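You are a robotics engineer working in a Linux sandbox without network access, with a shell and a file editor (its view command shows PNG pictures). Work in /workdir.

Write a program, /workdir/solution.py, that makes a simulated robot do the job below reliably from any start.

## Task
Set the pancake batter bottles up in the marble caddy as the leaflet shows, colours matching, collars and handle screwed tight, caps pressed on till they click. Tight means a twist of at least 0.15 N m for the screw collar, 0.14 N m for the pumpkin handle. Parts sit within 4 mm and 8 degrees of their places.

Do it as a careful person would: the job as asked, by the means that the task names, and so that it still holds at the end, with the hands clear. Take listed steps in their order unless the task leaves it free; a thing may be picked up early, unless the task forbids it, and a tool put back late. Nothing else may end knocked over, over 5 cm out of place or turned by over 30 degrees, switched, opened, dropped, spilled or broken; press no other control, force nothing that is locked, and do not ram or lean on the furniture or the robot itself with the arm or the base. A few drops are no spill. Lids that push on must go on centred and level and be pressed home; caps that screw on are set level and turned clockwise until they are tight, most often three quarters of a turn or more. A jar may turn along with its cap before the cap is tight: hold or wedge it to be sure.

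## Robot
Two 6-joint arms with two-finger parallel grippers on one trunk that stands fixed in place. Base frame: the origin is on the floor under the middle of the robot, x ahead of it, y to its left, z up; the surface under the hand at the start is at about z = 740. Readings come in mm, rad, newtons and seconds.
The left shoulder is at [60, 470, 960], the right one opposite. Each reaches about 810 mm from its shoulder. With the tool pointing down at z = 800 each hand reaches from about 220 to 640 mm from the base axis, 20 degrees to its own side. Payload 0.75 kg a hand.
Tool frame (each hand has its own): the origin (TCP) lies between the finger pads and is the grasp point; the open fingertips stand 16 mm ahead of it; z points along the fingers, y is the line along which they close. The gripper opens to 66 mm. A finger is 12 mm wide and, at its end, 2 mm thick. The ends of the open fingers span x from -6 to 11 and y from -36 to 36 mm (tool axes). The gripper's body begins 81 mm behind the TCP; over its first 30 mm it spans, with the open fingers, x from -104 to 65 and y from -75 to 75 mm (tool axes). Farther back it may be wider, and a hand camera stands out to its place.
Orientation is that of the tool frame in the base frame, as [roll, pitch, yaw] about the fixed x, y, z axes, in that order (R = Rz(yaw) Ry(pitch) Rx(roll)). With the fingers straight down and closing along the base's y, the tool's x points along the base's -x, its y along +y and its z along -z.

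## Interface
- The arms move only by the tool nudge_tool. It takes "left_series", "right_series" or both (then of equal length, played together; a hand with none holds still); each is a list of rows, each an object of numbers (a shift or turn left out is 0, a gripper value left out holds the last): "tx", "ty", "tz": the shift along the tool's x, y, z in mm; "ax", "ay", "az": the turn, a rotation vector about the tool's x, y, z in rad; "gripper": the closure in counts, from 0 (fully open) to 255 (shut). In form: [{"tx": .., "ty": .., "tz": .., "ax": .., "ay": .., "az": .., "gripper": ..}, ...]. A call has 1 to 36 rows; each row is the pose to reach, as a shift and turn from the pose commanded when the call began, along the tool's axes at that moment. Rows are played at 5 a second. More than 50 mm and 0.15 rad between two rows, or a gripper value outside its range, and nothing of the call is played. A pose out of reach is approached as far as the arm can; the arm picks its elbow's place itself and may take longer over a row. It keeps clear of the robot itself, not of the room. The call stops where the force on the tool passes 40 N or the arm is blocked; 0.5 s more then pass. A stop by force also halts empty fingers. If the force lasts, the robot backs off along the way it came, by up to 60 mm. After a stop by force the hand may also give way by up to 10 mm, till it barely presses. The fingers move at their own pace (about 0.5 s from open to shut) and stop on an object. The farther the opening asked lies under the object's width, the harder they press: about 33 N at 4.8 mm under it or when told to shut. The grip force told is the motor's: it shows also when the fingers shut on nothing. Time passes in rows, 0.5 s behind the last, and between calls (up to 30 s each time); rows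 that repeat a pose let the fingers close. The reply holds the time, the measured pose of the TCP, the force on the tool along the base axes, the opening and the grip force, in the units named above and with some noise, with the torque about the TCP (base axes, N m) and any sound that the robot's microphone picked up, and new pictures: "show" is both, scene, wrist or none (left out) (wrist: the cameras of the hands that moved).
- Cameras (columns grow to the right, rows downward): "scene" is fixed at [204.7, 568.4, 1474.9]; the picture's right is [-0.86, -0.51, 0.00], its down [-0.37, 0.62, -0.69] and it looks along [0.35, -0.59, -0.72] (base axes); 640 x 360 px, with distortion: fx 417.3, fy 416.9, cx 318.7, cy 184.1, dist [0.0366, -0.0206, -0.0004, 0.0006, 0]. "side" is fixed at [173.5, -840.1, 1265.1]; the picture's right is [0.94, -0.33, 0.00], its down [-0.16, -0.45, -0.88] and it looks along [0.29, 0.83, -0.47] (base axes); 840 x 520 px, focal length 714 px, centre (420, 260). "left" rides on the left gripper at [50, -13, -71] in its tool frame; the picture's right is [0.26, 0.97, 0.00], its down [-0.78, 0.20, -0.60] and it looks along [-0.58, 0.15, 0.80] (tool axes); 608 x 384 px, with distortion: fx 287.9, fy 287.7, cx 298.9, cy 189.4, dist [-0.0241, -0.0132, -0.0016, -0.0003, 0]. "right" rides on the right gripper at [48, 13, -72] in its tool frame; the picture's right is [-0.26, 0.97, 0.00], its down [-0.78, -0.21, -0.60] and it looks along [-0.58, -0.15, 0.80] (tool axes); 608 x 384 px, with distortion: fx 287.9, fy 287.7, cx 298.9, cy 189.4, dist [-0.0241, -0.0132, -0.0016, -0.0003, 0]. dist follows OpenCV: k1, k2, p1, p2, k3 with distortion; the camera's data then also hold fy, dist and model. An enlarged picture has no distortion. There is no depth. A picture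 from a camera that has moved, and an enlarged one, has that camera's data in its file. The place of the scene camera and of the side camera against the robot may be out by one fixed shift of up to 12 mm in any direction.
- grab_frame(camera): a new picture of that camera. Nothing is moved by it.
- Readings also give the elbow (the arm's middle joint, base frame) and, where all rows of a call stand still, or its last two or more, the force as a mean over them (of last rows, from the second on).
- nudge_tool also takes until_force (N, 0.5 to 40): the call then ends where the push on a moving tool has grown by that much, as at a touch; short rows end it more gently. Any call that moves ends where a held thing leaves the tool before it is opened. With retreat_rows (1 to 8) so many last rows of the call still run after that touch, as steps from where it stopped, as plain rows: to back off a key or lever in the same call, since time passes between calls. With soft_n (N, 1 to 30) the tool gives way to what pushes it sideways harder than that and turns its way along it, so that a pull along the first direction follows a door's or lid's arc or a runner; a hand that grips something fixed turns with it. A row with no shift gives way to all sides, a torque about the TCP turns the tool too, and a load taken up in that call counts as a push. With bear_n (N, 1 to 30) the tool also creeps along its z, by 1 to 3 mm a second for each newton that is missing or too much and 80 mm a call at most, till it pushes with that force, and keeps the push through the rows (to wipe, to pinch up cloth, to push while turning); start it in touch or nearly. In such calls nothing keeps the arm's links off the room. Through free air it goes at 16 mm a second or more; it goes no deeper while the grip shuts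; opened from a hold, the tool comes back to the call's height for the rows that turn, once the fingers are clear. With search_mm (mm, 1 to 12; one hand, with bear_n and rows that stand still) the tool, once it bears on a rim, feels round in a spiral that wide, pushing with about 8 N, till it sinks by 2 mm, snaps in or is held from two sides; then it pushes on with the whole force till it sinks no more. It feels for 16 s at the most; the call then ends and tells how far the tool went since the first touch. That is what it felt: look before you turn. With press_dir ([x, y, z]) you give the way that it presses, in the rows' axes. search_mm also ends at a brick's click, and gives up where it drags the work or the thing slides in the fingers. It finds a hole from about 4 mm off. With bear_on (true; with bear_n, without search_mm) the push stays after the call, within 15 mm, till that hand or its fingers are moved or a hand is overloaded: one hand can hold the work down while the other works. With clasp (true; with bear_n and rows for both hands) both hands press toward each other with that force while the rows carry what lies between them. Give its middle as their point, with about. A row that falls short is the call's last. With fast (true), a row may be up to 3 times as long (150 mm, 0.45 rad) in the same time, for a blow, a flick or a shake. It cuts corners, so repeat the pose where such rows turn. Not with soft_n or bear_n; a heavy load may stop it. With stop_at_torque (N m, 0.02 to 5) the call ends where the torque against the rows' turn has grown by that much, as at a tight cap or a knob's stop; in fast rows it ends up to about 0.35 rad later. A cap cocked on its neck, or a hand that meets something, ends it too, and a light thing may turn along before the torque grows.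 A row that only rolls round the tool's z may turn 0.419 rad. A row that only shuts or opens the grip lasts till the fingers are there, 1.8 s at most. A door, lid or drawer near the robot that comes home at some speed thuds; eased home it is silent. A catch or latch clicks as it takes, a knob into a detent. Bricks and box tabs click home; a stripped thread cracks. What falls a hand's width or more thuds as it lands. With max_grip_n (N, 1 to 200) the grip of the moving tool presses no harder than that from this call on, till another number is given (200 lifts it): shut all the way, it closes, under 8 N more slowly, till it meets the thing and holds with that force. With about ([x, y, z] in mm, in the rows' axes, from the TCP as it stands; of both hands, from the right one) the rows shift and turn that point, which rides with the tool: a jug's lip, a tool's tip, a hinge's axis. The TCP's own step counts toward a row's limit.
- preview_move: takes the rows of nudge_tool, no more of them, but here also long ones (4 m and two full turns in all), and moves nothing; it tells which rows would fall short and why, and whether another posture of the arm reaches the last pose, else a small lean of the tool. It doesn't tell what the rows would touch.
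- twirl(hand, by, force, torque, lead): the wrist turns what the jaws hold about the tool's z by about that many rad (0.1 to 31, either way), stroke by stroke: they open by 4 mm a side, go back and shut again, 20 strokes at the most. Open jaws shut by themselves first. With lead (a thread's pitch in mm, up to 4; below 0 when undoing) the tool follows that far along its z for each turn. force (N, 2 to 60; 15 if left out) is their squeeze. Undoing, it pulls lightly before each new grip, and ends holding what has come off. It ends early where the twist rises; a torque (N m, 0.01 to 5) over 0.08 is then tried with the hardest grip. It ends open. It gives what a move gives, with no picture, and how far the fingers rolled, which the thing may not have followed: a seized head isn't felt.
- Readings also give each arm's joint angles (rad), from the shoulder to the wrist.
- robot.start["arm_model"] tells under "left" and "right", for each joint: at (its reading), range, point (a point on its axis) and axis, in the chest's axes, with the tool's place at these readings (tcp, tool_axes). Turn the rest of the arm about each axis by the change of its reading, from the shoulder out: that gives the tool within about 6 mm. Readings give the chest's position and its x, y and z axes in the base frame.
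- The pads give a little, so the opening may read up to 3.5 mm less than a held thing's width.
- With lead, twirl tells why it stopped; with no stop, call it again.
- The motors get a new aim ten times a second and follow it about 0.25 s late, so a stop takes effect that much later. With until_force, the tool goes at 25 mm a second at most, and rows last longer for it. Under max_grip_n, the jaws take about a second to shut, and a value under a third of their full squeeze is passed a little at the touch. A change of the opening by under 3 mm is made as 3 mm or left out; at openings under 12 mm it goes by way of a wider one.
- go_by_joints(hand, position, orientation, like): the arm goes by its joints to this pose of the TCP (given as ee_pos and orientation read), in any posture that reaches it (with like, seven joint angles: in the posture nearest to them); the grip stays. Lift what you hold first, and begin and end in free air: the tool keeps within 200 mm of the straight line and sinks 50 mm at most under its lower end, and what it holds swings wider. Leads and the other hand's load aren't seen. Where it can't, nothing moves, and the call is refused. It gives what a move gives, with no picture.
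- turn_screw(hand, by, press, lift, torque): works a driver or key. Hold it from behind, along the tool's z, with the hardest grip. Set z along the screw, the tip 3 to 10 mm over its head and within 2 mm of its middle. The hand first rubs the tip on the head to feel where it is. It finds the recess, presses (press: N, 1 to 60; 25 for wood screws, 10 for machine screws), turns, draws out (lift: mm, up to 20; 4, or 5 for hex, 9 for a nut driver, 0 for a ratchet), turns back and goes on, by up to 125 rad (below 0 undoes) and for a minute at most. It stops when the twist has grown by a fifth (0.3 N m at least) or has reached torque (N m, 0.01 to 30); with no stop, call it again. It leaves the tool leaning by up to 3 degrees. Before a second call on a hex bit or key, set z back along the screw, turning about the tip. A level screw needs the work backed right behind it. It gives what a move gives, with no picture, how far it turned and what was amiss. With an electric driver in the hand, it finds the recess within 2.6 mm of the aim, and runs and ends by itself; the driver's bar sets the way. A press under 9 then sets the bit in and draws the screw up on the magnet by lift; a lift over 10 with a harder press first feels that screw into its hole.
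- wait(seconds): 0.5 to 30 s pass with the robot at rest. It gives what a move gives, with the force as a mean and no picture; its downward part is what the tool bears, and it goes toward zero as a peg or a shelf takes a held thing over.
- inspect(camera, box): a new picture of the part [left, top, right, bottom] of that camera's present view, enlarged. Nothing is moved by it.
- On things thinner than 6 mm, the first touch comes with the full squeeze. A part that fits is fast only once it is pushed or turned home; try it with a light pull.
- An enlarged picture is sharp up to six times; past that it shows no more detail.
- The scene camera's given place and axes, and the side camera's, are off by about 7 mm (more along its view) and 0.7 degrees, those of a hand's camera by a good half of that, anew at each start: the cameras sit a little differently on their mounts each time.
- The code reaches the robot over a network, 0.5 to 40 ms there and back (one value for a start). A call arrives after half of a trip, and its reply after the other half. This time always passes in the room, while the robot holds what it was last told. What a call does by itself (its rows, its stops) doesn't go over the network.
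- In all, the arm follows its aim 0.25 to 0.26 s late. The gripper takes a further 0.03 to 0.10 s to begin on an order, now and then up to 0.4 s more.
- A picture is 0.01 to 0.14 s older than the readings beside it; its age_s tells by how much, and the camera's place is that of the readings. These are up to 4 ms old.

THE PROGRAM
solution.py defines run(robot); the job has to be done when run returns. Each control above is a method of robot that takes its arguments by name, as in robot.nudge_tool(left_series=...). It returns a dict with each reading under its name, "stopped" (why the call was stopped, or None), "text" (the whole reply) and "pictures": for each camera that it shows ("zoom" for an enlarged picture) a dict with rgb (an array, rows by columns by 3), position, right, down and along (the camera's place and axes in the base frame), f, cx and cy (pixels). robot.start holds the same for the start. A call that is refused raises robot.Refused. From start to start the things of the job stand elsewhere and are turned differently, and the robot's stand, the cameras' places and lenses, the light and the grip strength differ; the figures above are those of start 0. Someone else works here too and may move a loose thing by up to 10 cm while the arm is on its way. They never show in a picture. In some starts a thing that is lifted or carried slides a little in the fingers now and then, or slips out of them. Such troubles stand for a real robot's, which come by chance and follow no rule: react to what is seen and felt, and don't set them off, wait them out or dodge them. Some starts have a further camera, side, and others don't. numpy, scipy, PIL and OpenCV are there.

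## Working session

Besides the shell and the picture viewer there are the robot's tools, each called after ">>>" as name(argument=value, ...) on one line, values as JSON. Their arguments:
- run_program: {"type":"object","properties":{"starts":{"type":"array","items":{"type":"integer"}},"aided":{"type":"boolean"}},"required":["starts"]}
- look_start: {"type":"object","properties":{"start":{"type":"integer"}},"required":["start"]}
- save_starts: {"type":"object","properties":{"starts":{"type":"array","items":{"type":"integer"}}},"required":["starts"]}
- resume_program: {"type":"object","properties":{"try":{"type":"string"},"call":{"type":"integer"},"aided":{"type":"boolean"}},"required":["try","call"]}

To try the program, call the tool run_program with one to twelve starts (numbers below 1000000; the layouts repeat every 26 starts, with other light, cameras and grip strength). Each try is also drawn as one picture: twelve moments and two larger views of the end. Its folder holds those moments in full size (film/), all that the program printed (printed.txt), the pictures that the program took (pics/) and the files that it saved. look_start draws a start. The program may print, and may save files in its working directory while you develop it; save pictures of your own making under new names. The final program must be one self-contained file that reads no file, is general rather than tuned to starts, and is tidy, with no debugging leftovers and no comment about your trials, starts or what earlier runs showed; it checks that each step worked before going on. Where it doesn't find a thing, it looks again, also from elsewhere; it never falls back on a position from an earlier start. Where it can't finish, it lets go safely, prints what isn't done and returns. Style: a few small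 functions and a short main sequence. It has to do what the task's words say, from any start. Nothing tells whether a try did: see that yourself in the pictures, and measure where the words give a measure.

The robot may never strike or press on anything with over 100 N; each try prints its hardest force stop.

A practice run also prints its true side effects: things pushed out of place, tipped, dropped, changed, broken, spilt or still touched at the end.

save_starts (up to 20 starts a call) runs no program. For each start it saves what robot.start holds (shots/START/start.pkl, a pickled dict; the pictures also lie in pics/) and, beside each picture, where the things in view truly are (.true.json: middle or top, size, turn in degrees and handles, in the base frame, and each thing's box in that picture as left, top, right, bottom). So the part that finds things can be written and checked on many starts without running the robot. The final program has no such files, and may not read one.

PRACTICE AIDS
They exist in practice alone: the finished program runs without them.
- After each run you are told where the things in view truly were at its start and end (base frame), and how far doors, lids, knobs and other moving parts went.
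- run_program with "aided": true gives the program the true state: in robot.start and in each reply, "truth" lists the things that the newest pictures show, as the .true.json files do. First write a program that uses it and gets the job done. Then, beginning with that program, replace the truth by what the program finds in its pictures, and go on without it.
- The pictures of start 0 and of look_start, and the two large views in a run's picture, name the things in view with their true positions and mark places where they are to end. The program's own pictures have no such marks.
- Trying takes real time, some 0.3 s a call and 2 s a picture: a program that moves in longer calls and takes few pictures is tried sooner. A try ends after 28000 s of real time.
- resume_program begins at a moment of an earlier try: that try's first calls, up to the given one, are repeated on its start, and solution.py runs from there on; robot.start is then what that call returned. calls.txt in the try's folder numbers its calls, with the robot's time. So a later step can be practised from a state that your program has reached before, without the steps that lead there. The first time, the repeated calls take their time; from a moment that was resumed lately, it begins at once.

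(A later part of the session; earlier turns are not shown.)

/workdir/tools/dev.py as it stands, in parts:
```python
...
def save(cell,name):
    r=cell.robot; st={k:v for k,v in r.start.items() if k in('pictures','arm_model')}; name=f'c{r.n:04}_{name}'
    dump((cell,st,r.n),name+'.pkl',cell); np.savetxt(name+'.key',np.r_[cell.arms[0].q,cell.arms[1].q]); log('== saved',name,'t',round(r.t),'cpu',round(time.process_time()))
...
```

>>> run_program(starts=[1014,1015,1016,1017,1018,1019,1020,1021,1022,1023,1024,1025])

```text
start 1014: the program ran to its end; ended at 2245 s after 1064 calls; force stops 0; side effects: none; picture: runs/035_start1014/film.png
truly, at the start (base frame, mm): batter bottle middle [351.0, 92.0, 795.0], turned -144.0 degrees; piping nozzle middle [605.0, -237.0, 759.0], turned 133.0 degrees; batter bottle middle [703.0, 204.0, 795.0], turned 6.0 degrees; piping nozzle middle [459.0, -154.0, 759.0], turned -93.0 degrees; batter bottle middle [346.0, -27.0, 795.0], turned -175.0 degrees; piping nozzle middle [456.0, -207.0, 759.0], turned 137.0 degrees; screw collar middle [483.0, -388.0, 750.0], turned -132.0 degrees; nozzle cap middle [582.0, -152.0, 751.0], turned 147.0 degrees; screw collar middle [590.0, -317.0, 750.0], turned -23.0 degrees; nozzle cap middle [647.0, -151.0, 751.0], turned 147.0 degrees; screw collar middle [691.0, -317.0, 750.0], turned 48.0 degrees; nozzle cap middle [504.0, -214.0, 751.0], turned -144.0 degrees; pumpkin handle middle [395.0, 235.0, 755.0], turned -87.0 degrees; marble caddy middle [540.0, -10.0, 765.0], turned -90.0 degrees; sugar pumpkin middle [430.0, 440.0, 769.0], turned -90.0 degrees; handle rest middle [650.0, 290.0, 760.0], turned -90.0 degrees
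truly, at the end (base frame, mm): batter bottle middle [511.0, 40.0, 803.0], turned -92.0 degrees; piping nozzle middle [511.0, -60.0, 869.0], turned 146.0 degrees; batter bottle middle [511.0, -60.0, 803.0], turned 0.0 degrees; piping nozzle middle [511.0, 41.0, 869.0], turned -36.0 degrees; batter bottle middle [598.0, -10.0, 803.0], turned 89.0 degrees; piping nozzle middle [598.0, -9.0, 869.0], turned -180.0 degrees; screw collar middle [511.0, 40.0, 846.0], turned 62.0 degrees; nozzle cap middle [511.0, 41.0, 887.0], turned 144.0 degrees; screw collar middle [511.0, -60.0, 846.0], turned -165.0 degrees; nozzle cap middle [511.0, -60.0, 887.0], turned 131.0 degrees; screw collar middle [598.0, -10.0, 846.0], turned -125.0 degrees; nozzle cap middle [598.0, -9.0, 887.0], turned -120.0 degrees; pumpkin handle middle [540.0, -10.0, 864.0], turned 39.0 degrees; sugar pumpkin middle [430.0, 440.0, 769.0], turned -90.0 degrees; fence biscuit middle [430.0, 522.0, 771.0], turned -90.0 degrees; bat biscuit middle [485.0, 530.0, 781.0], turned -90.0 degrees
The orange collar is tight at 0.32 N m.
The green collar is tight at 0.33 N m.
The purple collar is tight at 0.33 N m.
The handle is tight at 0.28 N m.

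start 1015: the program ran to its end; ended at 2112 s after 1007 calls; force stops 0; side effects: none; picture: runs/035_start1015/film.png
truly, at the start (base frame, mm): batter bottle middle [361.0, 332.0, 795.0], turned 172.0 degrees; piping nozzle middle [421.0, 276.0, 759.0], turned 102.0 degrees; batter bottle middle [510.0, 255.0, 795.0], turned 100.0 degrees; piping nozzle middle [258.0, -83.0, 759.0], turned 39.0 degrees; batter bottle middle [375.0, 61.0, 795.0], turned -166.0 degrees; piping nozzle middle [544.0, -47.0, 759.0], turned -79.0 degrees; screw collar middle [490.0, -210.0, 750.0], turned 153.0 degrees; nozzle cap middle [586.0, -295.0, 751.0], turned -88.0 degrees; screw collar middle [470.0, -98.0, 750.0], turned 39.0 degrees; nozzle cap middle [600.0, -143.0, 751.0], turned -58.0 degrees; screw collar middle [693.0, -198.0, 750.0], turned 154.0 degrees; nozzle cap middle [348.0, -54.0, 751.0], turned -12.0 degrees; pumpkin handle middle [735.0, 413.0, 755.0], turned 43.0 degrees; marble caddy middle [540.0, 90.0, 765.0], turned -90.0 degrees; sugar pumpkin middle [430.0, 540.0, 769.0], turned -90.0 degrees; handle rest middle [650.0, 390.0, 760.0], turned -90.0 degrees
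truly, at the end (base frame, mm): batter bottle middle [511.0, 140.0, 803.0], turned 90.0 degrees; piping nozzle middle [598.0, 90.0, 869.0], turned 15.0 degrees; batter bottle middle [511.0, 40.0, 803.0], turned 179.0 degrees; piping nozzle middle [512.0, 140.0, 869.0], turned -39.0 degrees; batter bottle middle [598.0, 91.0, 803.0], turned -90.0 degrees; piping nozzle middle [511.0, 41.0, 869.0], turned -95.0 degrees; screw collar middle [511.0, 140.0, 846.0], turned 82.0 degrees; nozzle cap middle [512.0, 140.0, 887.0], turned -127.0 degrees; screw collar middle [511.0, 40.0, 846.0], turned -49.0 degrees; nozzle cap middle [511.0, 41.0, 887.0], turned -16.0 degrees; screw collar middle [598.0, 90.0, 846.0], turned 107.0 degrees; nozzle cap middle [598.0, 90.0, 887.0], turned -13.0 degrees; pumpkin handle middle [191.0, 194.0, 755.0], turned -173.0 degrees; sugar pumpkin middle [430.0, 540.0, 769.0], turned -90.0 degrees; fence biscuit middle [430.0, 622.0, 771.0], turned -90.0 degrees; bat biscuit middle [485.0, 630.0, 781.0], turned -90.0 degrees
Trouble: the left arm was stopped: stopped in row 4 (left hand): the held thing left the tool; the commanded pose is now the measured one.
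Trouble: the left arm was stopped: stopped in row 10 (left hand): the held thing left the tool; the commanded pose is now the measured one.
The orange collar is tight at 0.30 N m.
The green collar is tight at 0.32 N m.
The purple collar is tight at 0.32 N m.
Trouble: the left arm was stopped: stopped in row 23 (left hand): the held thing left the tool; the commanded pose is now the measured one.
Trouble: no way to take up the handle.
Trouble: no way to take up the handle.
Trouble: no way to take up the handle.
Trouble: no way to take up the handle.
Trouble: no way to take up the handle.
Not done: the pumpkin handle.

start 1016: the program ran to its end; ended at 1746 s after 860 calls; force stops 0; side effects: none; picture: runs/035_start1016/film.png
truly, at the start (base frame, mm): batter bottle middle [483.0, 230.0, 795.0], turned -19.0 degrees; piping nozzle middle [348.0, -40.0, 759.0], turned 173.0 degrees; batter bottle middle [645.0, 88.0, 795.0], turned 6.0 degrees; piping nozzle middle [264.0, -213.0, 759.0], turned -124.0 degrees; batter bottle middle [511.0, 81.0, 795.0], turned -99.0 degrees; piping nozzle middle [587.0, -299.0, 759.0], turned 122.0 degrees; screw collar middle [627.0, -408.0, 750.0], turned 7.0 degrees; nozzle cap middle [657.0, -285.0, 751.0], turned 145.0 degrees; screw collar middle [318.0, -327.0, 750.0], turned 143.0 degrees; nozzle cap middle [406.0, -68.0, 751.0], turned -8.0 degrees; screw collar middle [385.0, -186.0, 750.0], turned -96.0 degrees; nozzle cap middle [469.0, -195.0, 751.0], turned -101.0 degrees; pumpkin handle middle [567.0, 241.0, 755.0], turned 165.0 degrees; marble caddy middle [540.0, -60.0, 765.0], turned -90.0 degrees; sugar pumpkin middle [430.0, 390.0, 769.0], turned -90.0 degrees; handle rest middle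 [650.0, 240.0, 760.0], turned -90.0 degrees
truly, at the end (base frame, mm): batter bottle middle [511.0, -10.0, 803.0], turned -90.0 degrees; piping nozzle middle [598.0, -60.0, 869.0], turned -159.0 degrees; batter bottle middle [511.0, -110.0, 803.0], turned -1.0 degrees; piping nozzle middle [511.0, -111.0, 869.0], turned 155.0 degrees; batter bottle middle [598.0, -60.0, 803.0], turned -91.0 degrees; piping nozzle middle [510.0, -10.0, 869.0], turned 112.0 degrees; screw collar middle [511.0, -10.0, 846.0], turned -76.0 degrees; nozzle cap middle [510.0, -10.0, 887.0], turned 170.0 degrees; screw collar middle [511.0, -110.0, 846.0], turned 102.0 degrees; nozzle cap middle [511.0, -111.0, 887.0], turned 13.0 degrees; screw collar middle [598.0, -60.0, 846.0], turned 75.0 degrees; nozzle cap middle [598.0, -60.0, 887.0], turned -134.0 degrees; pumpkin handle middle [540.0, -60.0, 864.0], turned 141.0 degrees; sugar pumpkin middle [430.0, 390.0, 769.0], turned -90.0 degrees; fence biscuit middle [430.0, 472.0, 771.0], turned -90.0 degrees; bat biscuit middle [485.0, 480.0, 781.0], turned -90.0 degrees
The orange collar is tight at 0.33 N m.
The green collar is tight at 0.36 N m.
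The purple collar is tight at 0.35 N m.
The handle is tight at 0.28 N m.

start 1017: the program ran to its end; ended at 2188 s after 1040 calls; force stops 0; side effects: none; picture: runs/035_start1017/film.png
truly, at the start (base frame, mm): batter bottle middle [666.0, 242.0, 795.0], turned -35.0 degrees; piping nozzle middle [477.0, -64.0, 759.0], turned 64.0 degrees; batter bottle middle [525.0, 329.0, 795.0], turned -15.0 degrees; piping nozzle middle [399.0, 49.0, 759.0], turned 138.0 degrees; batter bottle middle [468.0, 433.0, 795.0], turned -165.0 degrees; piping nozzle middle [436.0, -14.0, 759.0], turned -6.0 degrees; screw collar middle [682.0, -175.0, 750.0], turned -87.0 degrees; nozzle cap middle [562.0, -46.0, 751.0], turned -166.0 degrees; screw collar middle [620.0, -287.0, 750.0], turned 141.0 degrees; nozzle cap middle [445.0, -200.0, 751.0], turned 16.0 degrees; screw collar middle [540.0, -261.0, 750.0], turned 88.0 degrees; nozzle cap middle [508.0, -174.0, 751.0], turned 151.0 degrees; pumpkin handle middle [625.0, 357.0, 755.0], turned -154.0 degrees; marble caddy middle [590.0, 90.0, 765.0], turned -90.0 degrees; sugar pumpkin middle [480.0, 540.0, 769.0], turned -90.0 degrees
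truly, at the end (base frame, mm): batter bottle middle [561.0, 140.0, 803.0], turned -91.0 degrees; piping nozzle middle [561.0, 40.0, 869.0], turned 110.0 degrees; batter bottle middle [561.0, 40.0, 803.0], turned -91.0 degrees; piping nozzle middle [561.0, 141.0, 869.0], turned -174.0 degrees; batter bottle middle [648.0, 90.0, 803.0], turned 89.0 degrees; piping nozzle middle [648.0, 90.0, 869.0], turned 43.0 degrees; screw collar middle [561.0, 140.0, 846.0], turned 89.0 degrees; nozzle cap middle [561.0, 141.0, 887.0], turned 143.0 degrees; screw collar middle [561.0, 40.0, 846.0], turned -21.0 degrees; nozzle cap middle [561.0, 40.0, 887.0], turned -88.0 degrees; screw collar middle [648.0, 90.0, 846.0], turned 27.0 degrees; nozzle cap middle [648.0, 90.0, 887.0], turned 140.0 degrees; pumpkin handle middle [590.0, 90.0, 864.0], turned 111.0 degrees; sugar pumpkin middle [480.0, 540.0, 769.0], turned -90.0 degrees; fence biscuit middle [480.0, 622.0, 771.0], turned -90.0 degrees; bat biscuit middle [535.0, 630.0, 781.0], turned -90.0 degrees
The orange collar is tight at 0.33 N m.
The green collar is tight at 0.29 N m.
The purple collar is tight at 0.30 N m.
The handle is tight at 0.29 N m.

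start 1018: the program ran to its end; ended at 2047 s after 967 calls; force stops 0; side effects: none; picture: runs/035_start1018/film.png
truly, at the start (base frame, mm): batter bottle middle [760.0, 318.0, 795.0], turned 119.0 degrees; piping nozzle middle [467.0, -241.0, 759.0], turned 90.0 degrees; batter bottle middle [554.0, 164.0, 795.0], turned 49.0 degrees; piping nozzle middle [491.0, -150.0, 759.0], turned -167.0 degrees; batter bottle middle [337.0, 64.0, 795.0], turned -43.0 degrees; piping nozzle middle [701.0, -345.0, 759.0], turned 154.0 degrees; screw collar middle [546.0, -306.0, 750.0], turned 161.0 degrees; nozzle cap middle [566.0, -167.0, 751.0], turned 52.0 degrees; screw collar middle [326.0, -230.0, 750.0], turned -25.0 degrees; nozzle cap middle [433.0, -163.0, 751.0], turned -136.0 degrees; screw collar middle [322.0, -10.0, 750.0], turned -156.0 degrees; nozzle cap middle [584.0, -249.0, 751.0], turned 4.0 degrees; pumpkin handle middle [338.0, 227.0, 755.0], turned 4.0 degrees; marble caddy middle [540.0, -10.0, 765.0], turned -90.0 degrees; sugar pumpkin middle [430.0, 440.0, 769.0], turned -90.0 degrees; handle rest middle [650.0, 290.0, 760.0], turned -90.0 degrees
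truly, at the end (base frame, mm): batter bottle middle [511.0, 40.0, 803.0], turned 89.0 degrees; piping nozzle middle [599.0, -10.0, 869.0], turned 58.0 degrees; batter bottle middle [511.0, -60.0, 803.0], turned 89.0 degrees; piping nozzle middle [511.0, 40.0, 869.0], turned 151.0 degrees; batter bottle middle [599.0, -10.0, 803.0], turned 0.0 degrees; piping nozzle middle [512.0, -60.0, 869.0], turned 163.0 degrees; screw collar middle [511.0, 40.0, 846.0], turned 2.0 degrees; nozzle cap middle [511.0, 40.0, 887.0], turned 36.0 degrees; screw collar middle [511.0, -60.0, 846.0], turned 100.0 degrees; nozzle cap middle [512.0, -60.0, 887.0], turned -91.0 degrees; screw collar middle [599.0, -10.0, 846.0], turned -24.0 degrees; nozzle cap middle [599.0, -10.0, 887.0], turned -17.0 degrees; pumpkin handle middle [540.0, -10.0, 864.0], turned 38.0 degrees; sugar pumpkin middle [430.0, 440.0, 769.0], turned -90.0 degrees; fence biscuit middle [430.0, 522.0, 771.0], turned -90.0 degrees; bat biscuit middle [485.0, 530.0, 781.0], turned -90.0 degrees
The orange collar is tight at 0.29 N m.
The green collar is tight at 0.33 N m.
The purple collar is tight at 0.32 N m.
The handle is tight at 0.29 N m.

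start 1019: the program ran to its end; ended at 1979 s after 1007 calls; force stops 0; side effects: none; picture: runs/035_start1019/film.png
truly, at the start (base frame, mm): batter bottle middle [472.0, 302.0, 795.0], turned 138.0 degrees; piping nozzle middle [524.0, -129.0, 759.0], turned -73.0 degrees; batter bottle middle [757.0, 290.0, 795.0], turned 9.0 degrees; piping nozzle middle [460.0, -179.0, 759.0], turned -40.0 degrees; batter bottle middle [566.0, 297.0, 795.0], turned -97.0 degrees; piping nozzle middle [303.0, 13.0, 759.0], turned -142.0 degrees; screw collar middle [586.0, -237.0, 750.0], turned 38.0 degrees; nozzle cap middle [503.0, -35.0, 751.0], turned 162.0 degrees; screw collar middle [363.0, -115.0, 750.0], turned 143.0 degrees; nozzle cap middle [586.0, -83.0, 751.0], turned -153.0 degrees; screw collar middle [380.0, 136.0, 750.0], turned -13.0 degrees; nozzle cap middle [480.0, -75.0, 751.0], turned -170.0 degrees; pumpkin handle middle [744.0, 429.0, 755.0], turned -7.0 degrees; marble caddy middle [540.0, 90.0, 765.0], turned -90.0 degrees
truly, at the end (base frame, mm): batter bottle middle [512.0, 140.0, 803.0], turned -180.0 degrees; piping nozzle middle [598.0, 90.0, 869.0], turned -36.0 degrees; batter bottle middle [511.0, 41.0, 803.0], turned -90.0 degrees; piping nozzle middle [511.0, 141.0, 869.0], turned 7.0 degrees; batter bottle middle [598.0, 90.0, 803.0], turned 179.0 degrees; piping nozzle middle [511.0, 40.0, 869.0], turned -97.0 degrees; screw collar middle [512.0, 140.0, 846.0], turned -77.0 degrees; nozzle cap middle [511.0, 141.0, 887.0], turned 138.0 degrees; screw collar middle [511.0, 41.0, 846.0], turned 28.0 degrees; nozzle cap middle [511.0, 40.0, 887.0], turned -156.0 degrees; screw collar middle [598.0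, 90.0, 846.0], turned -26.0 degrees; nozzle cap middle [598.0, 90.0, 887.0], turned 140.0 degrees; pumpkin handle middle [540.0, 90.0, 864.0], turned -67.0 degrees; sugar pumpkin middle [430.0, 540.0, 769.0], turned -90.0 degrees; fence biscuit middle [430.0, 622.0, 771.0], turned -90.0 degrees; bat biscuit middle [485.0, 630.0, 781.0], turned -90.0 degrees
The orange collar is tight at 0.29 N m.
The green collar is tight at 0.33 N m.
Trouble: the purple collar is not where it was.
The purple collar is tight at 0.29 N m.
The handle is tight at 0.29 N m.

start 1020: the program ran to its end; ended at 2273 s after 1076 calls; force stops 0; side effects: none; picture: runs/035_start1020/film.png
truly, at the start (base frame, mm): batter bottle middle [514.0, 201.0, 795.0], turned -56.0 degrees; piping nozzle middle [589.0, -159.0, 759.0], turned -3.0 degrees; batter bottle middle [422.0, 141.0, 795.0], turned -61.0 degrees; piping nozzle middle [353.0, -48.0, 759.0], turned 76.0 degrees; batter bottle middle [396.0, 257.0, 795.0], turned 33.0 degrees; piping nozzle middle [541.0, -243.0, 759.0], turned -31.0 degrees; screw collar middle [415.0, -231.0, 750.0], turned -72.0 degrees; nozzle cap middle [724.0, -327.0, 751.0], turned -62.0 degrees; screw collar middle [445.0, -161.0, 750.0], turned 148.0 degrees; nozzle cap middle [608.0, -220.0, 751.0], turned -10.0 degrees; screw collar middle [473.0, -301.0, 750.0], turned 113.0 degrees; nozzle cap middle [288.0, -201.0, 751.0], turned 69.0 degrees; pumpkin handle middle [538.0, 367.0, 766.0], turned 36.0 degrees; marble caddy middle [540.0, -10.0, 765.0], turned -90.0 degrees; sugar pumpkin middle [404.0, 435.0, 769.0], turned -86.0 degrees; handle rest middle [650.0, 290.0, 760.0], turned -90.0 degrees
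truly, at the end (base frame, mm): batter bottle middle [512.0, 40.0, 803.0], turned -91.0 degrees; piping nozzle middle [512.0, 40.0, 869.0], turned -24.0 degrees; batter bottle middle [511.0, -60.0, 803.0], turned 180.0 degrees; piping nozzle middle [599.0, -10.0, 869.0], turned 106.0 degrees; batter bottle middle [598.0, -10.0, 803.0], turned 89.0 degrees; piping nozzle middle [511.0, -60.0, 869.0], turned 4.0 degrees; screw collar middle [512.0, 40.0, 846.0], turned 80.0 degrees; nozzle cap middle [512.0, 40.0, 887.0], turned -23.0 degrees; screw collar middle [511.0, -60.0, 846.0], turned -53.0 degrees; nozzle cap middle [511.0, -60.0, 887.0], turned 4.0 degrees; screw collar middle [598.0, -10.0, 846.0], turned -81.0 degrees; nozzle cap middle [599.0, -10.0, 887.0], turned -1.0 degrees; pumpkin handle middle [540.0, -10.0, 864.0], turned 31.0 degrees; sugar pumpkin middle [404.0, 435.0, 769.0], turned -86.0 degrees; fence biscuit middle [398.0, 517.0, 771.0], turned -86.0 degrees; bat biscuit middle [452.0, 529.0, 781.0], turned -86.0 degrees
The orange collar is tight at 0.28 N m.
The green collar is tight at 0.28 N m.
The purple collar is tight at 0.34 N m.
Trouble: the left arm was stopped: stopped in row 7 (left hand): the held thing left the tool; the commanded pose is now the measured one.
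The handle is tight at 0.29 N m.

start 1021: the program ran to its end; ended at 2007 s after 977 calls; force stops 0; side effects: none; picture: runs/035_start1021/film.png
truly, at the start (base frame, mm): batter bottle middle [446.0, 340.0, 795.0], turned 124.0 degrees; piping nozzle middle [647.0, -312.0, 759.0], turned 172.0 degrees; batter bottle middle [569.0, 241.0, 795.0], turned 162.0 degrees; piping nozzle middle [408.0, -210.0, 759.0], turned -136.0 degrees; batter bottle middle [639.0, 262.0, 795.0], turned -90.0 degrees; piping nozzle middle [648.0, -169.0, 759.0], turned 77.0 degrees; screw collar middle [475.0, -321.0, 750.0], turned 16.0 degrees; nozzle cap middle [560.0, -176.0, 751.0], turned -46.0 degrees; screw collar middle [302.0, -161.0, 750.0], turned -178.0 degrees; nozzle cap middle [396.0, -20.0, 751.0], turned -91.0 degrees; screw collar middle [504.0, -119.0, 750.0], turned 87.0 degrees; nozzle cap middle [562.0, -300.0, 751.0], turned 128.0 degrees; pumpkin handle middle [385.0, 160.0, 755.0], turned 2.0 degrees; marble caddy middle [540.0, 40.0, 765.0], turned -90.0 degrees; sugar pumpkin middle [430.0, 490.0, 769.0], turned -90.0 degrees
truly, at the end (base frame, mm): batter bottle middle [510.0, 89.0, 803.0], turned 180.0 degrees; piping nozzle middle [598.0, 39.0, 869.0], turned -179.0 degrees; batter bottle middle [511.0, -10.0, 803.0], turned 180.0 degrees; piping nozzle middle [510.0, -10.0, 869.0], turned 150.0 degrees; batter bottle middle [598.0, 39.0, 803.0], turned -90.0 degrees; piping nozzle middle [510.0, 89.0, 869.0], turned 125.0 degrees; screw collar middle [510.0, 89.0, 846.0], turned -161.0 degrees; nozzle cap middle [510.0, 89.0, 887.0], turned -2.0 degrees; screw collar middle [511.0, -10.0, 846.0], turned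 -39.0 degrees; nozzle cap middle [510.0, -10.0, 887.0], turned -46.0 degrees; screw collar middle [598.0, 39.0, 846.0], turned -18.0 degrees; nozzle cap middle [598.0, 39.0, 887.0], turned 171.0 degrees; pumpkin handle middle [540.0, 40.0, 864.0], turned 150.0 degrees; sugar pumpkin middle [430.0, 490.0, 769.0], turned -90.0 degrees; roof biscuit middle [540.0, 580.0, 792.0], turned -90.0 degrees; slotted biscuit board middle [540.0, 580.0, 751.0], turned -90.0 degrees
The orange collar is tight at 0.32 N m.
The green collar is tight at 0.34 N m.
The purple collar is tight at 0.33 N m.
The handle is tight at 0.31 N m.

start 1022: the program ran to its end; ended at 2216 s after 1046 calls; force stops 0; side effects: none; picture: runs/035_start1022/film.png
truly, at the start (base frame, mm): batter bottle middle [374.0, 293.0, 795.0], turned -137.0 degrees; piping nozzle middle [627.0, -150.0, 759.0], turned 8.0 degrees; batter bottle middle [352.0, 30.0, 795.0], turned 139.0 degrees; piping nozzle middle [351.0, -343.0, 759.0], turned 23.0 degrees; batter bottle middle [546.0, 186.0, 795.0], turned 42.0 degrees; piping nozzle middle [433.0, -307.0, 759.0], turned 84.0 degrees; screw collar middle [516.0, -149.0, 750.0], turned 78.0 degrees; nozzle cap middle [358.0, -60.0, 751.0], turned -87.0 degrees; screw collar middle [546.0, -219.0, 750.0], turned 49.0 degrees; nozzle cap middle [699.0, -323.0, 751.0], turned 118.0 degrees; screw collar middle [279.0, -158.0, 750.0], turned 132.0 degrees; nozzle cap middle [643.0, -340.0, 751.0], turned -150.0 degrees; pumpkin handle middle [731.0, 304.0, 755.0], turned -9.0 degrees; marble caddy middle [540.0, -10.0, 765.0], turned -90.0 degrees; sugar pumpkin middle [430.0, 440.0, 769.0], turned -90.0 degrees
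truly, at the end (base frame, mm): batter bottle middle [511.0, 40.0, 803.0], turned -91.0 degrees; piping nozzle middle [511.0, 39.0, 869.0], turned -13.0 degrees; batter bottle middle [511.0, -60.0, 803.0], turned 89.0 degrees; piping nozzle middle [597.0, -10.0, 869.0], turned 114.0 degrees; batter bottle middle [598.0, -10.0, 803.0], turned 90.0 degrees; piping nozzle middle [512.0, -60.0, 869.0], turned -154.0 degrees; screw collar middle [511.0, 40.0, 846.0], turned -149.0 degrees; nozzle cap middle [511.0, 39.0, 887.0], turned -72.0 degrees; screw collar middle [511.0, -60.0, 846.0], turned -130.0 degrees; nozzle cap middle [512.0, -60.0, 887.0], turned 131.0 degrees; screw collar middle [598.0, -10.0, 846.0], turned -82.0 degrees; nozzle cap middle [597.0, -10.0, 887.0], turned -157.0 degrees; pumpkin handle middle [540.0, -10.0, 864.0], turned -66.0 degrees; sugar pumpkin middle [430.0, 440.0, 769.0], turned -90.0 degrees; fence biscuit middle [430.0, 522.0, 771.0], turned -90.0 degrees; bat biscuit middle [485.0, 530.0, 781.0], turned -90.0 degrees
The orange collar is tight at 0.29 N m.
The green collar is tight at 0.37 N m.
The purple collar is tight at 0.30 N m.
The handle is tight at 0.29 N m.

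start 1023: the program ran to its end; ended at 1828 s after 932 calls; force stops 0; side effects: none; picture: runs/035_start1023/film.png
truly, at the start (base frame, mm): batter bottle middle [375.0, 275.0, 795.0], turned 98.0 degrees; piping nozzle middle [615.0, -185.0, 759.0], turned -25.0 degrees; batter bottle middle [480.0, 358.0, 795.0], turned 24.0 degrees; piping nozzle middle [433.0, -89.0, 759.0], turned -31.0 degrees; batter bottle middle [389.0, 136.0, 795.0], turned -176.0 degrees; piping nozzle middle [484.0, -93.0, 759.0], turned -6.0 degrees; screw collar middle [291.0, -29.0, 750.0], turned -64.0 degrees; nozzle cap middle [386.0, -171.0, 751.0], turned 36.0 degrees; screw collar middle [318.0, 134.0, 750.0], turned 102.0 degrees; nozzle cap middle [542.0, -223.0, 751.0], turned -140.0 degrees; screw collar middle [565.0, -108.0, 750.0], turned -136.0 degrees; nozzle cap middle [362.0, -129.0, 751.0], turned -160.0 degrees; pumpkin handle middle [575.0, 327.0, 755.0], turned 169.0 degrees; sugar pumpkin middle [430.0, 540.0, 769.0], turned -90.0 degrees; marble caddy middle [540.0, 90.0, 765.0], turned -90.0 degrees; handle rest middle [650.0, 390.0, 760.0], turned -90.0 degrees
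truly, at the end (base frame, mm): batter bottle middle [511.0, 140.0, 803.0], turned 0.0 degrees; piping nozzle middle [599.0, 90.0, 869.0], turned 32.0 degrees; batter bottle middle [511.0, 39.0, 803.0], turned -90.0 degrees; piping nozzle middle [511.0, 39.0, 869.0], turned 19.0 degrees; batter bottle middle [598.0, 90.0, 803.0], turned -90.0 degrees; piping nozzle middle [512.0, 140.0, 869.0], turned 40.0 degrees; screw collar middle [511.0, 140.0, 846.0], turned -168.0 degrees; nozzle cap middle [512.0, 140.0, 887.0], turned 90.0 degrees; screw collar middle [511.0, 39.0, 846.0], turned -112.0 degrees; nozzle cap middle [511.0, 39.0, 887.0], turned -154.0 degrees; screw collar middle [598.0, 90.0, 846.0], turned -2.0 degrees; nozzle cap middle [599.0, 90.0, 887.0], turned -130.0 degrees; pumpkin handle middle [540.0, 90.0, 864.0], turned -34.0 degrees; sugar pumpkin middle [430.0, 540.0, 769.0], turned -90.0 degrees; fence biscuit middle [430.0, 622.0, 771.0], turned -90.0 degrees; bat biscuit middle [485.0, 630.0, 781.0], turned -90.0 degrees
The orange collar is tight at 0.30 N m.
The green collar is tight at 0.29 N m.
The purple collar is tight at 0.37 N m.
The handle is tight at 0.28 N m.

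start 1024: the program ran to its end; ended at 1985 s after 910 calls; force stops 0; side effects: none; picture: runs/035_start1024/film.png
truly, at the start (base frame, mm): batter bottle middle [378.0, -37.0, 795.0], turned 106.0 degrees; piping nozzle middle [531.0, -160.0, 759.0], turned 104.0 degrees; batter bottle middle [641.0, 161.0, 795.0], turned 123.0 degrees; piping nozzle middle [615.0, -172.0, 759.0], turned -177.0 degrees; batter bottle middle [515.0, 166.0, 795.0], turned -89.0 degrees; piping nozzle middle [309.0, -174.0, 759.0], turned -121.0 degrees; screw collar middle [636.0, -278.0, 750.0], turned -63.0 degrees; nozzle cap middle [648.0, -386.0, 751.0], turned -36.0 degrees; screw collar middle [322.0, 28.0, 750.0], turned 101.0 degrees; nozzle cap middle [405.0, -225.0, 751.0], turned -105.0 degrees; screw collar middle [453.0, -338.0, 750.0], turned -171.0 degrees; nozzle cap middle [453.0, -138.0, 751.0], turned 35.0 degrees; pumpkin handle middle [568.0, 358.0, 755.0], turned -78.0 degrees; marble caddy middle [540.0, -10.0, 765.0], turned -90.0 degrees; sugar pumpkin middle [430.0, 440.0, 769.0], turned -90.0 degrees; handle rest middle [650.0, 290.0, 760.0], turned -90.0 degrees
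truly, at the end (base frame, mm): batter bottle middle [511.0, 40.0, 803.0], turned 90.0 degrees; piping nozzle middle [511.0, 40.0, 869.0], turned 81.0 degrees; batter bottle middle [511.0, -60.0, 803.0], turned 90.0 degrees; piping nozzle middle [599.0, -10.0, 869.0], turned 172.0 degrees; batter bottle middle [598.0, -10.0, 803.0], turned 179.0 degrees; piping nozzle middle [511.0, -60.0, 869.0], turned 139.0 degrees; screw collar middle [511.0, 40.0, 846.0], turned 133.0 degrees; nozzle cap middle [511.0, 40.0, 887.0], turned -26.0 degrees; screw collar middle [511.0, -60.0, 846.0], turned -60.0 degrees; nozzle cap middle [511.0, -60.0, 887.0], turned -153.0 degrees; screw collar middle [598.0, -10.0, 846.0], turned -16.0 degrees; nozzle cap middle [599.0, -10.0, 887.0], turned 74.0 degrees; pumpkin handle middle [540.0, -10.0, 864.0], turned 42.0 degrees; sugar pumpkin middle [430.0, 440.0, 769.0], turned -90.0 degrees; fence biscuit middle [430.0, 522.0, 771.0], turned -90.0 degrees; bat biscuit middle [485.0, 530.0, 781.0], turned -90.0 degrees
The orange collar is tight at 0.33 N m.
The green collar is tight at 0.28 N m.
The purple collar is tight at 0.35 N m.
The handle is tight at 0.29 N m.

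start 1025: the program ran to its end; ended at 2839 s after 1392 calls; force stops 0; side effects: none; picture: runs/035_start1025/film.png
truly, at the start (base frame, mm): batter bottle middle [614.0, 91.0, 795.0], turned -114.0 degrees; piping nozzle middle [388.0, -25.0, 759.0], turned 124.0 degrees; batter bottle middle [576.0, 305.0, 795.0], turned -102.0 degrees; piping nozzle middle [352.0, -296.0, 759.0], turned 50.0 degrees; batter bottle middle [536.0, 238.0, 795.0], turned -178.0 degrees; piping nozzle middle [675.0, -379.0, 759.0], turned -137.0 degrees; screw collar middle [577.0, -208.0, 750.0], turned -13.0 degrees; nozzle cap middle [404.0, -228.0, 751.0], turned -26.0 degrees; screw collar middle [621.0, -284.0, 750.0], turned 13.0 degrees; nozzle cap middle [539.0, -265.0, 751.0], turned 39.0 degrees; screw collar middle [382.0, -121.0, 750.0], turned -40.0 degrees; nozzle cap middle [672.0, -263.0, 751.0], turned -34.0 degrees; pumpkin handle middle [641.0, 154.0, 755.0], turned -95.0 degrees; marble caddy middle [590.0, -60.0, 765.0], turned -90.0 degrees
truly, at the end (base frame, mm): batter bottle middle [561.0, -10.0, 803.0], turned -90.0 degrees; piping nozzle middle [648.0, -60.0, 869.0], turned 167.0 degrees; batter bottle middle [561.0, -110.0, 803.0], turned 90.0 degrees; piping nozzle middle [561.0, -11.0, 869.0], turned 1.0 degrees; batter bottle middle [648.0, -60.0, 803.0], turned 180.0 degrees; piping nozzle middle [561.0, -110.0, 869.0], turned -114.0 degrees; screw collar middle [561.0, -10.0, 846.0], turned 163.0 degrees; nozzle cap middle [561.0, -11.0, 887.0], turned 23.0 degrees; screw collar middle [561.0, -110.0, 846.0], turned -126.0 degrees; nozzle cap middle [561.0, -110.0, 887.0], turned 79.0 degrees; screw collar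 middle [648.0, -60.0, 846.0], turned -125.0 degrees; nozzle cap middle [648.0, -60.0, 887.0], turned -27.0 degrees; pumpkin handle middle [590.0, -60.0, 864.0], turned 25.0 degrees; sugar pumpkin middle [480.0, 390.0, 769.0], turned -90.0 degrees; fence biscuit middle [480.0, 472.0, 771.0], turned -90.0 degrees; bat biscuit middle [535.0, 480.0, 781.0], turned -90.0 degrees
The orange collar is tight at 0.39 N m.
Trouble: the right arm was stopped: stopped in row 11 (right hand): the held thing left the tool; the commanded pose is now the measured one.
The green collar is tight at 0.30 N m.
The purple collar is tight at 0.30 N m.
The handle is tight at 0.42 N m.
```

```bash
cd /workdir && cmp solution.py tmp/sol_035.py && echo same && wc solution.py && ls runs | tail -15 && ls runs/035_start1016 && ls runs/035_start1016/pics | tail -8
```

```text
same
 1556  9567 76361 solution.py
032_start1008
033_start1005
034_start1005
035_start1014
035_start1015
035_start1016
035_start1017
035_start1018
035_start1019
035_start1020
035_start1021
035_start1022
035_start1023
035_start1024
035_start1025
calls.txt
film
film.png
pics
printed.txt
solution.py
862_zoom.json
862_zoom.png
866_zoom.json
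866_zoom.png
913_zoom.json
913_zoom.png
917_zoom.json
917_zoom.png
```

```bash
cd /workdir; wc -l src/*.py
```

```text
   92 src/10_geom.py
  195 src/20_arm.py
  157 src/25_shapes.py
   74 src/30_view.py
   70 src/40_calib.py
  123 src/50_fit.py
  108 src/55_find.py
  129 src/60_plan.py
  175 src/70_cell.py
  353 src/80_steps.py
   80 src/90_main.py
 1556 total
```

```bash
cd /workdir; for s in $(seq 1014 1025); do echo "== $s"; ls runs/035_start$s/film | tail -3; tail -3 runs/035_start$s/printed.txt; done; python3 -c "
from PIL import Image
im=Image.open('runs/035_start1016/film.png');print(im.size)"; cat tools/mont.py
```

```text
== 1014
09_1552s.png
10_1910s.png
11_2245s.png
The green collar is tight at 0.33 N m.
The purple collar is tight at 0.33 N m.
The handle is tight at 0.28 N m.
== 1015
09_1497s.png
10_1753s.png
11_2112s.png
Trouble: no way to take up the handle.
Trouble: no way to take up the handle.
Not done: the pumpkin handle.
== 1016
09_1219s.png
10_1524s.png
11_1746s.png
The green collar is tight at 0.36 N m.
The purple collar is tight at 0.35 N m.
The handle is tight at 0.28 N m.
== 1017
09_1557s.png
10_1818s.png
11_2188s.png
The green collar is tight at 0.29 N m.
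The purple collar is tight at 0.30 N m.
The handle is tight at 0.29 N m.
== 1018
09_1356s.png
10_1669s.png
11_2047s.png
The green collar is tight at 0.33 N m.
The purple collar is tight at 0.32 N m.
The handle is tight at 0.29 N m.
== 1019
09_1342s.png
10_1677s.png
11_1979s.png
Trouble: the purple collar is not where it was.
The purple collar is tight at 0.29 N m.
The handle is tight at 0.29 N m.
== 1020
09_1508s.png
10_1858s.png
11_2273s.png
The purple collar is tight at 0.34 N m.
Trouble: the left arm was stopped: stopped in row 7 (left hand): the held thing left the tool; the commanded pose is now the measured one.
The handle is tight at 0.29 N m.
== 1021
09_1355s.png
10_1673s.png
11_2007s.png
The green collar is tight at 0.34 N m.
The purple collar is tight at 0.33 N m.
The handle is tight at 0.31 N m.
== 1022
09_1463s.png
10_1804s.png
11_2216s.png
The green collar is tight at 0.37 N m.
The purple collar is tight at 0.30 N m.
The handle is tight at 0.29 N m.
== 1023
09_1315s.png
10_1548s.png
11_1828s.png
The green collar is tight at 0.29 N m.
The purple collar is tight at 0.37 N m.
The handle is tight at 0.28 N m.
== 1024
09_1366s.png
10_1679s.png
11_1985s.png
The green collar is tight at 0.28 N m.
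The purple collar is tight at 0.35 N m.
The handle is tight at 0.29 N m.
== 1025
09_1792s.png
10_2324s.png
11_2839s.png
The green collar is tight at 0.30 N m.
The purple collar is tight at 0.30 N m.
The handle is tight at 0.42 N m.
(1280, 1000)
import sys
from PIL import Image, ImageDraw
out=sys.argv[1]; cols=int(sys.argv[2]); sc=float(sys.argv[3]); fs=sys.argv[4:]
ims=[Image.open(f).convert('RGB') for f in fs]
w=int(max(i.width for i in ims)*sc); h=int(max(i.height for i in ims)*sc)
rows=(len(ims)+cols-1)//cols
W=Image.new('RGB',(w*cols,h*rows))
for k,(i,f) in enumerate(zip(ims,fs)):
    i=i.resize((int(i.width*sc),int(i.height*sc)),Image.LANCZOS)
    ImageDraw.Draw(i).text((3,3),f.split('/')[-1],fill=(255,0,0))
    W.paste(i,((k%cols)*w,(k//cols)*h))
W.save(out)
```

View /workdir/runs/035_start1015/film.png

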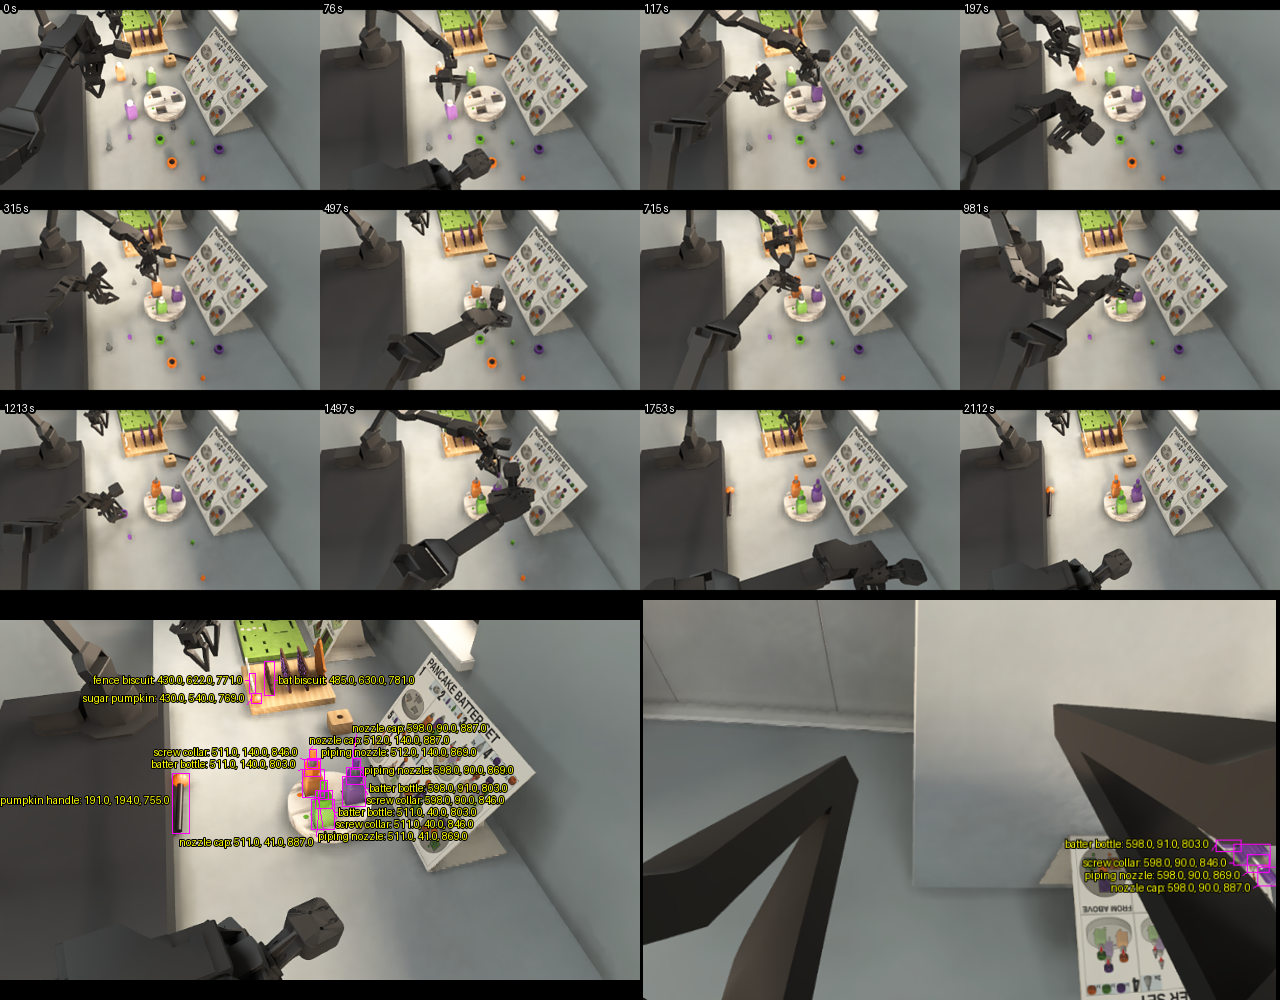

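```bash
cd /workdir && python3 - <<'E'
import glob,os
from PIL import Image, ImageDraw
ims=[]
for s in range(1014,1026):
    d=f'runs/035_start{s}'
    fs=sorted(glob.glob(d+'/pics/*_zoom.png'),key=lambda f:int(os.path.basename(f).split('_')[0]))
    im=Image.open(fs[-1]).convert('RGB')
    print(s,fs[-1],im.size, Image.open(sorted(glob.glob(d+'/film/*'))[-1]).size)
    ims.append((s,im))
W=Image.new('RGB',(4*400,3*400))
for k,(s,im) in enumerate(ims):
    im=im.copy(); im.thumbnail((400,400))
    ImageDraw.Draw(im).text((3,3),str(s),fill=(255,0,0))
    W.paste(im,((k%4)*400,(k//4)*400))
W.save('tmp/end035.png')
E
```

```text
1014 runs/035_start1014/pics/1129_zoom.png (608, 384) (640, 400)
1015 runs/035_start1015/pics/961_zoom.png (608, 384) (640, 400)
1016 runs/035_start1016/pics/917_zoom.png (608, 384) (640, 400)
1017 runs/035_start1017/pics/1099_zoom.png (608, 384) (640, 400)
1018 runs/035_start1018/pics/1028_zoom.png (608, 384) (640, 400)
1019 runs/035_start1019/pics/1068_zoom.png (608, 384) (640, 400)
1020 runs/035_start1020/pics/1138_zoom.png (608, 384) (640, 400)
1021 runs/035_start1021/pics/1038_zoom.png (608, 384) (640, 400)
1022 runs/035_start1022/pics/1108_zoom.png (608, 384) (640, 400)
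1023 runs/035_start1023/pics/991_zoom.png (608, 384) (640, 400)
1024 runs/035_start1024/pics/971_zoom.png (608, 384) (640, 400)
1025 runs/035_start1025/pics/1458_zoom.png (608, 384) (640, 400)
```

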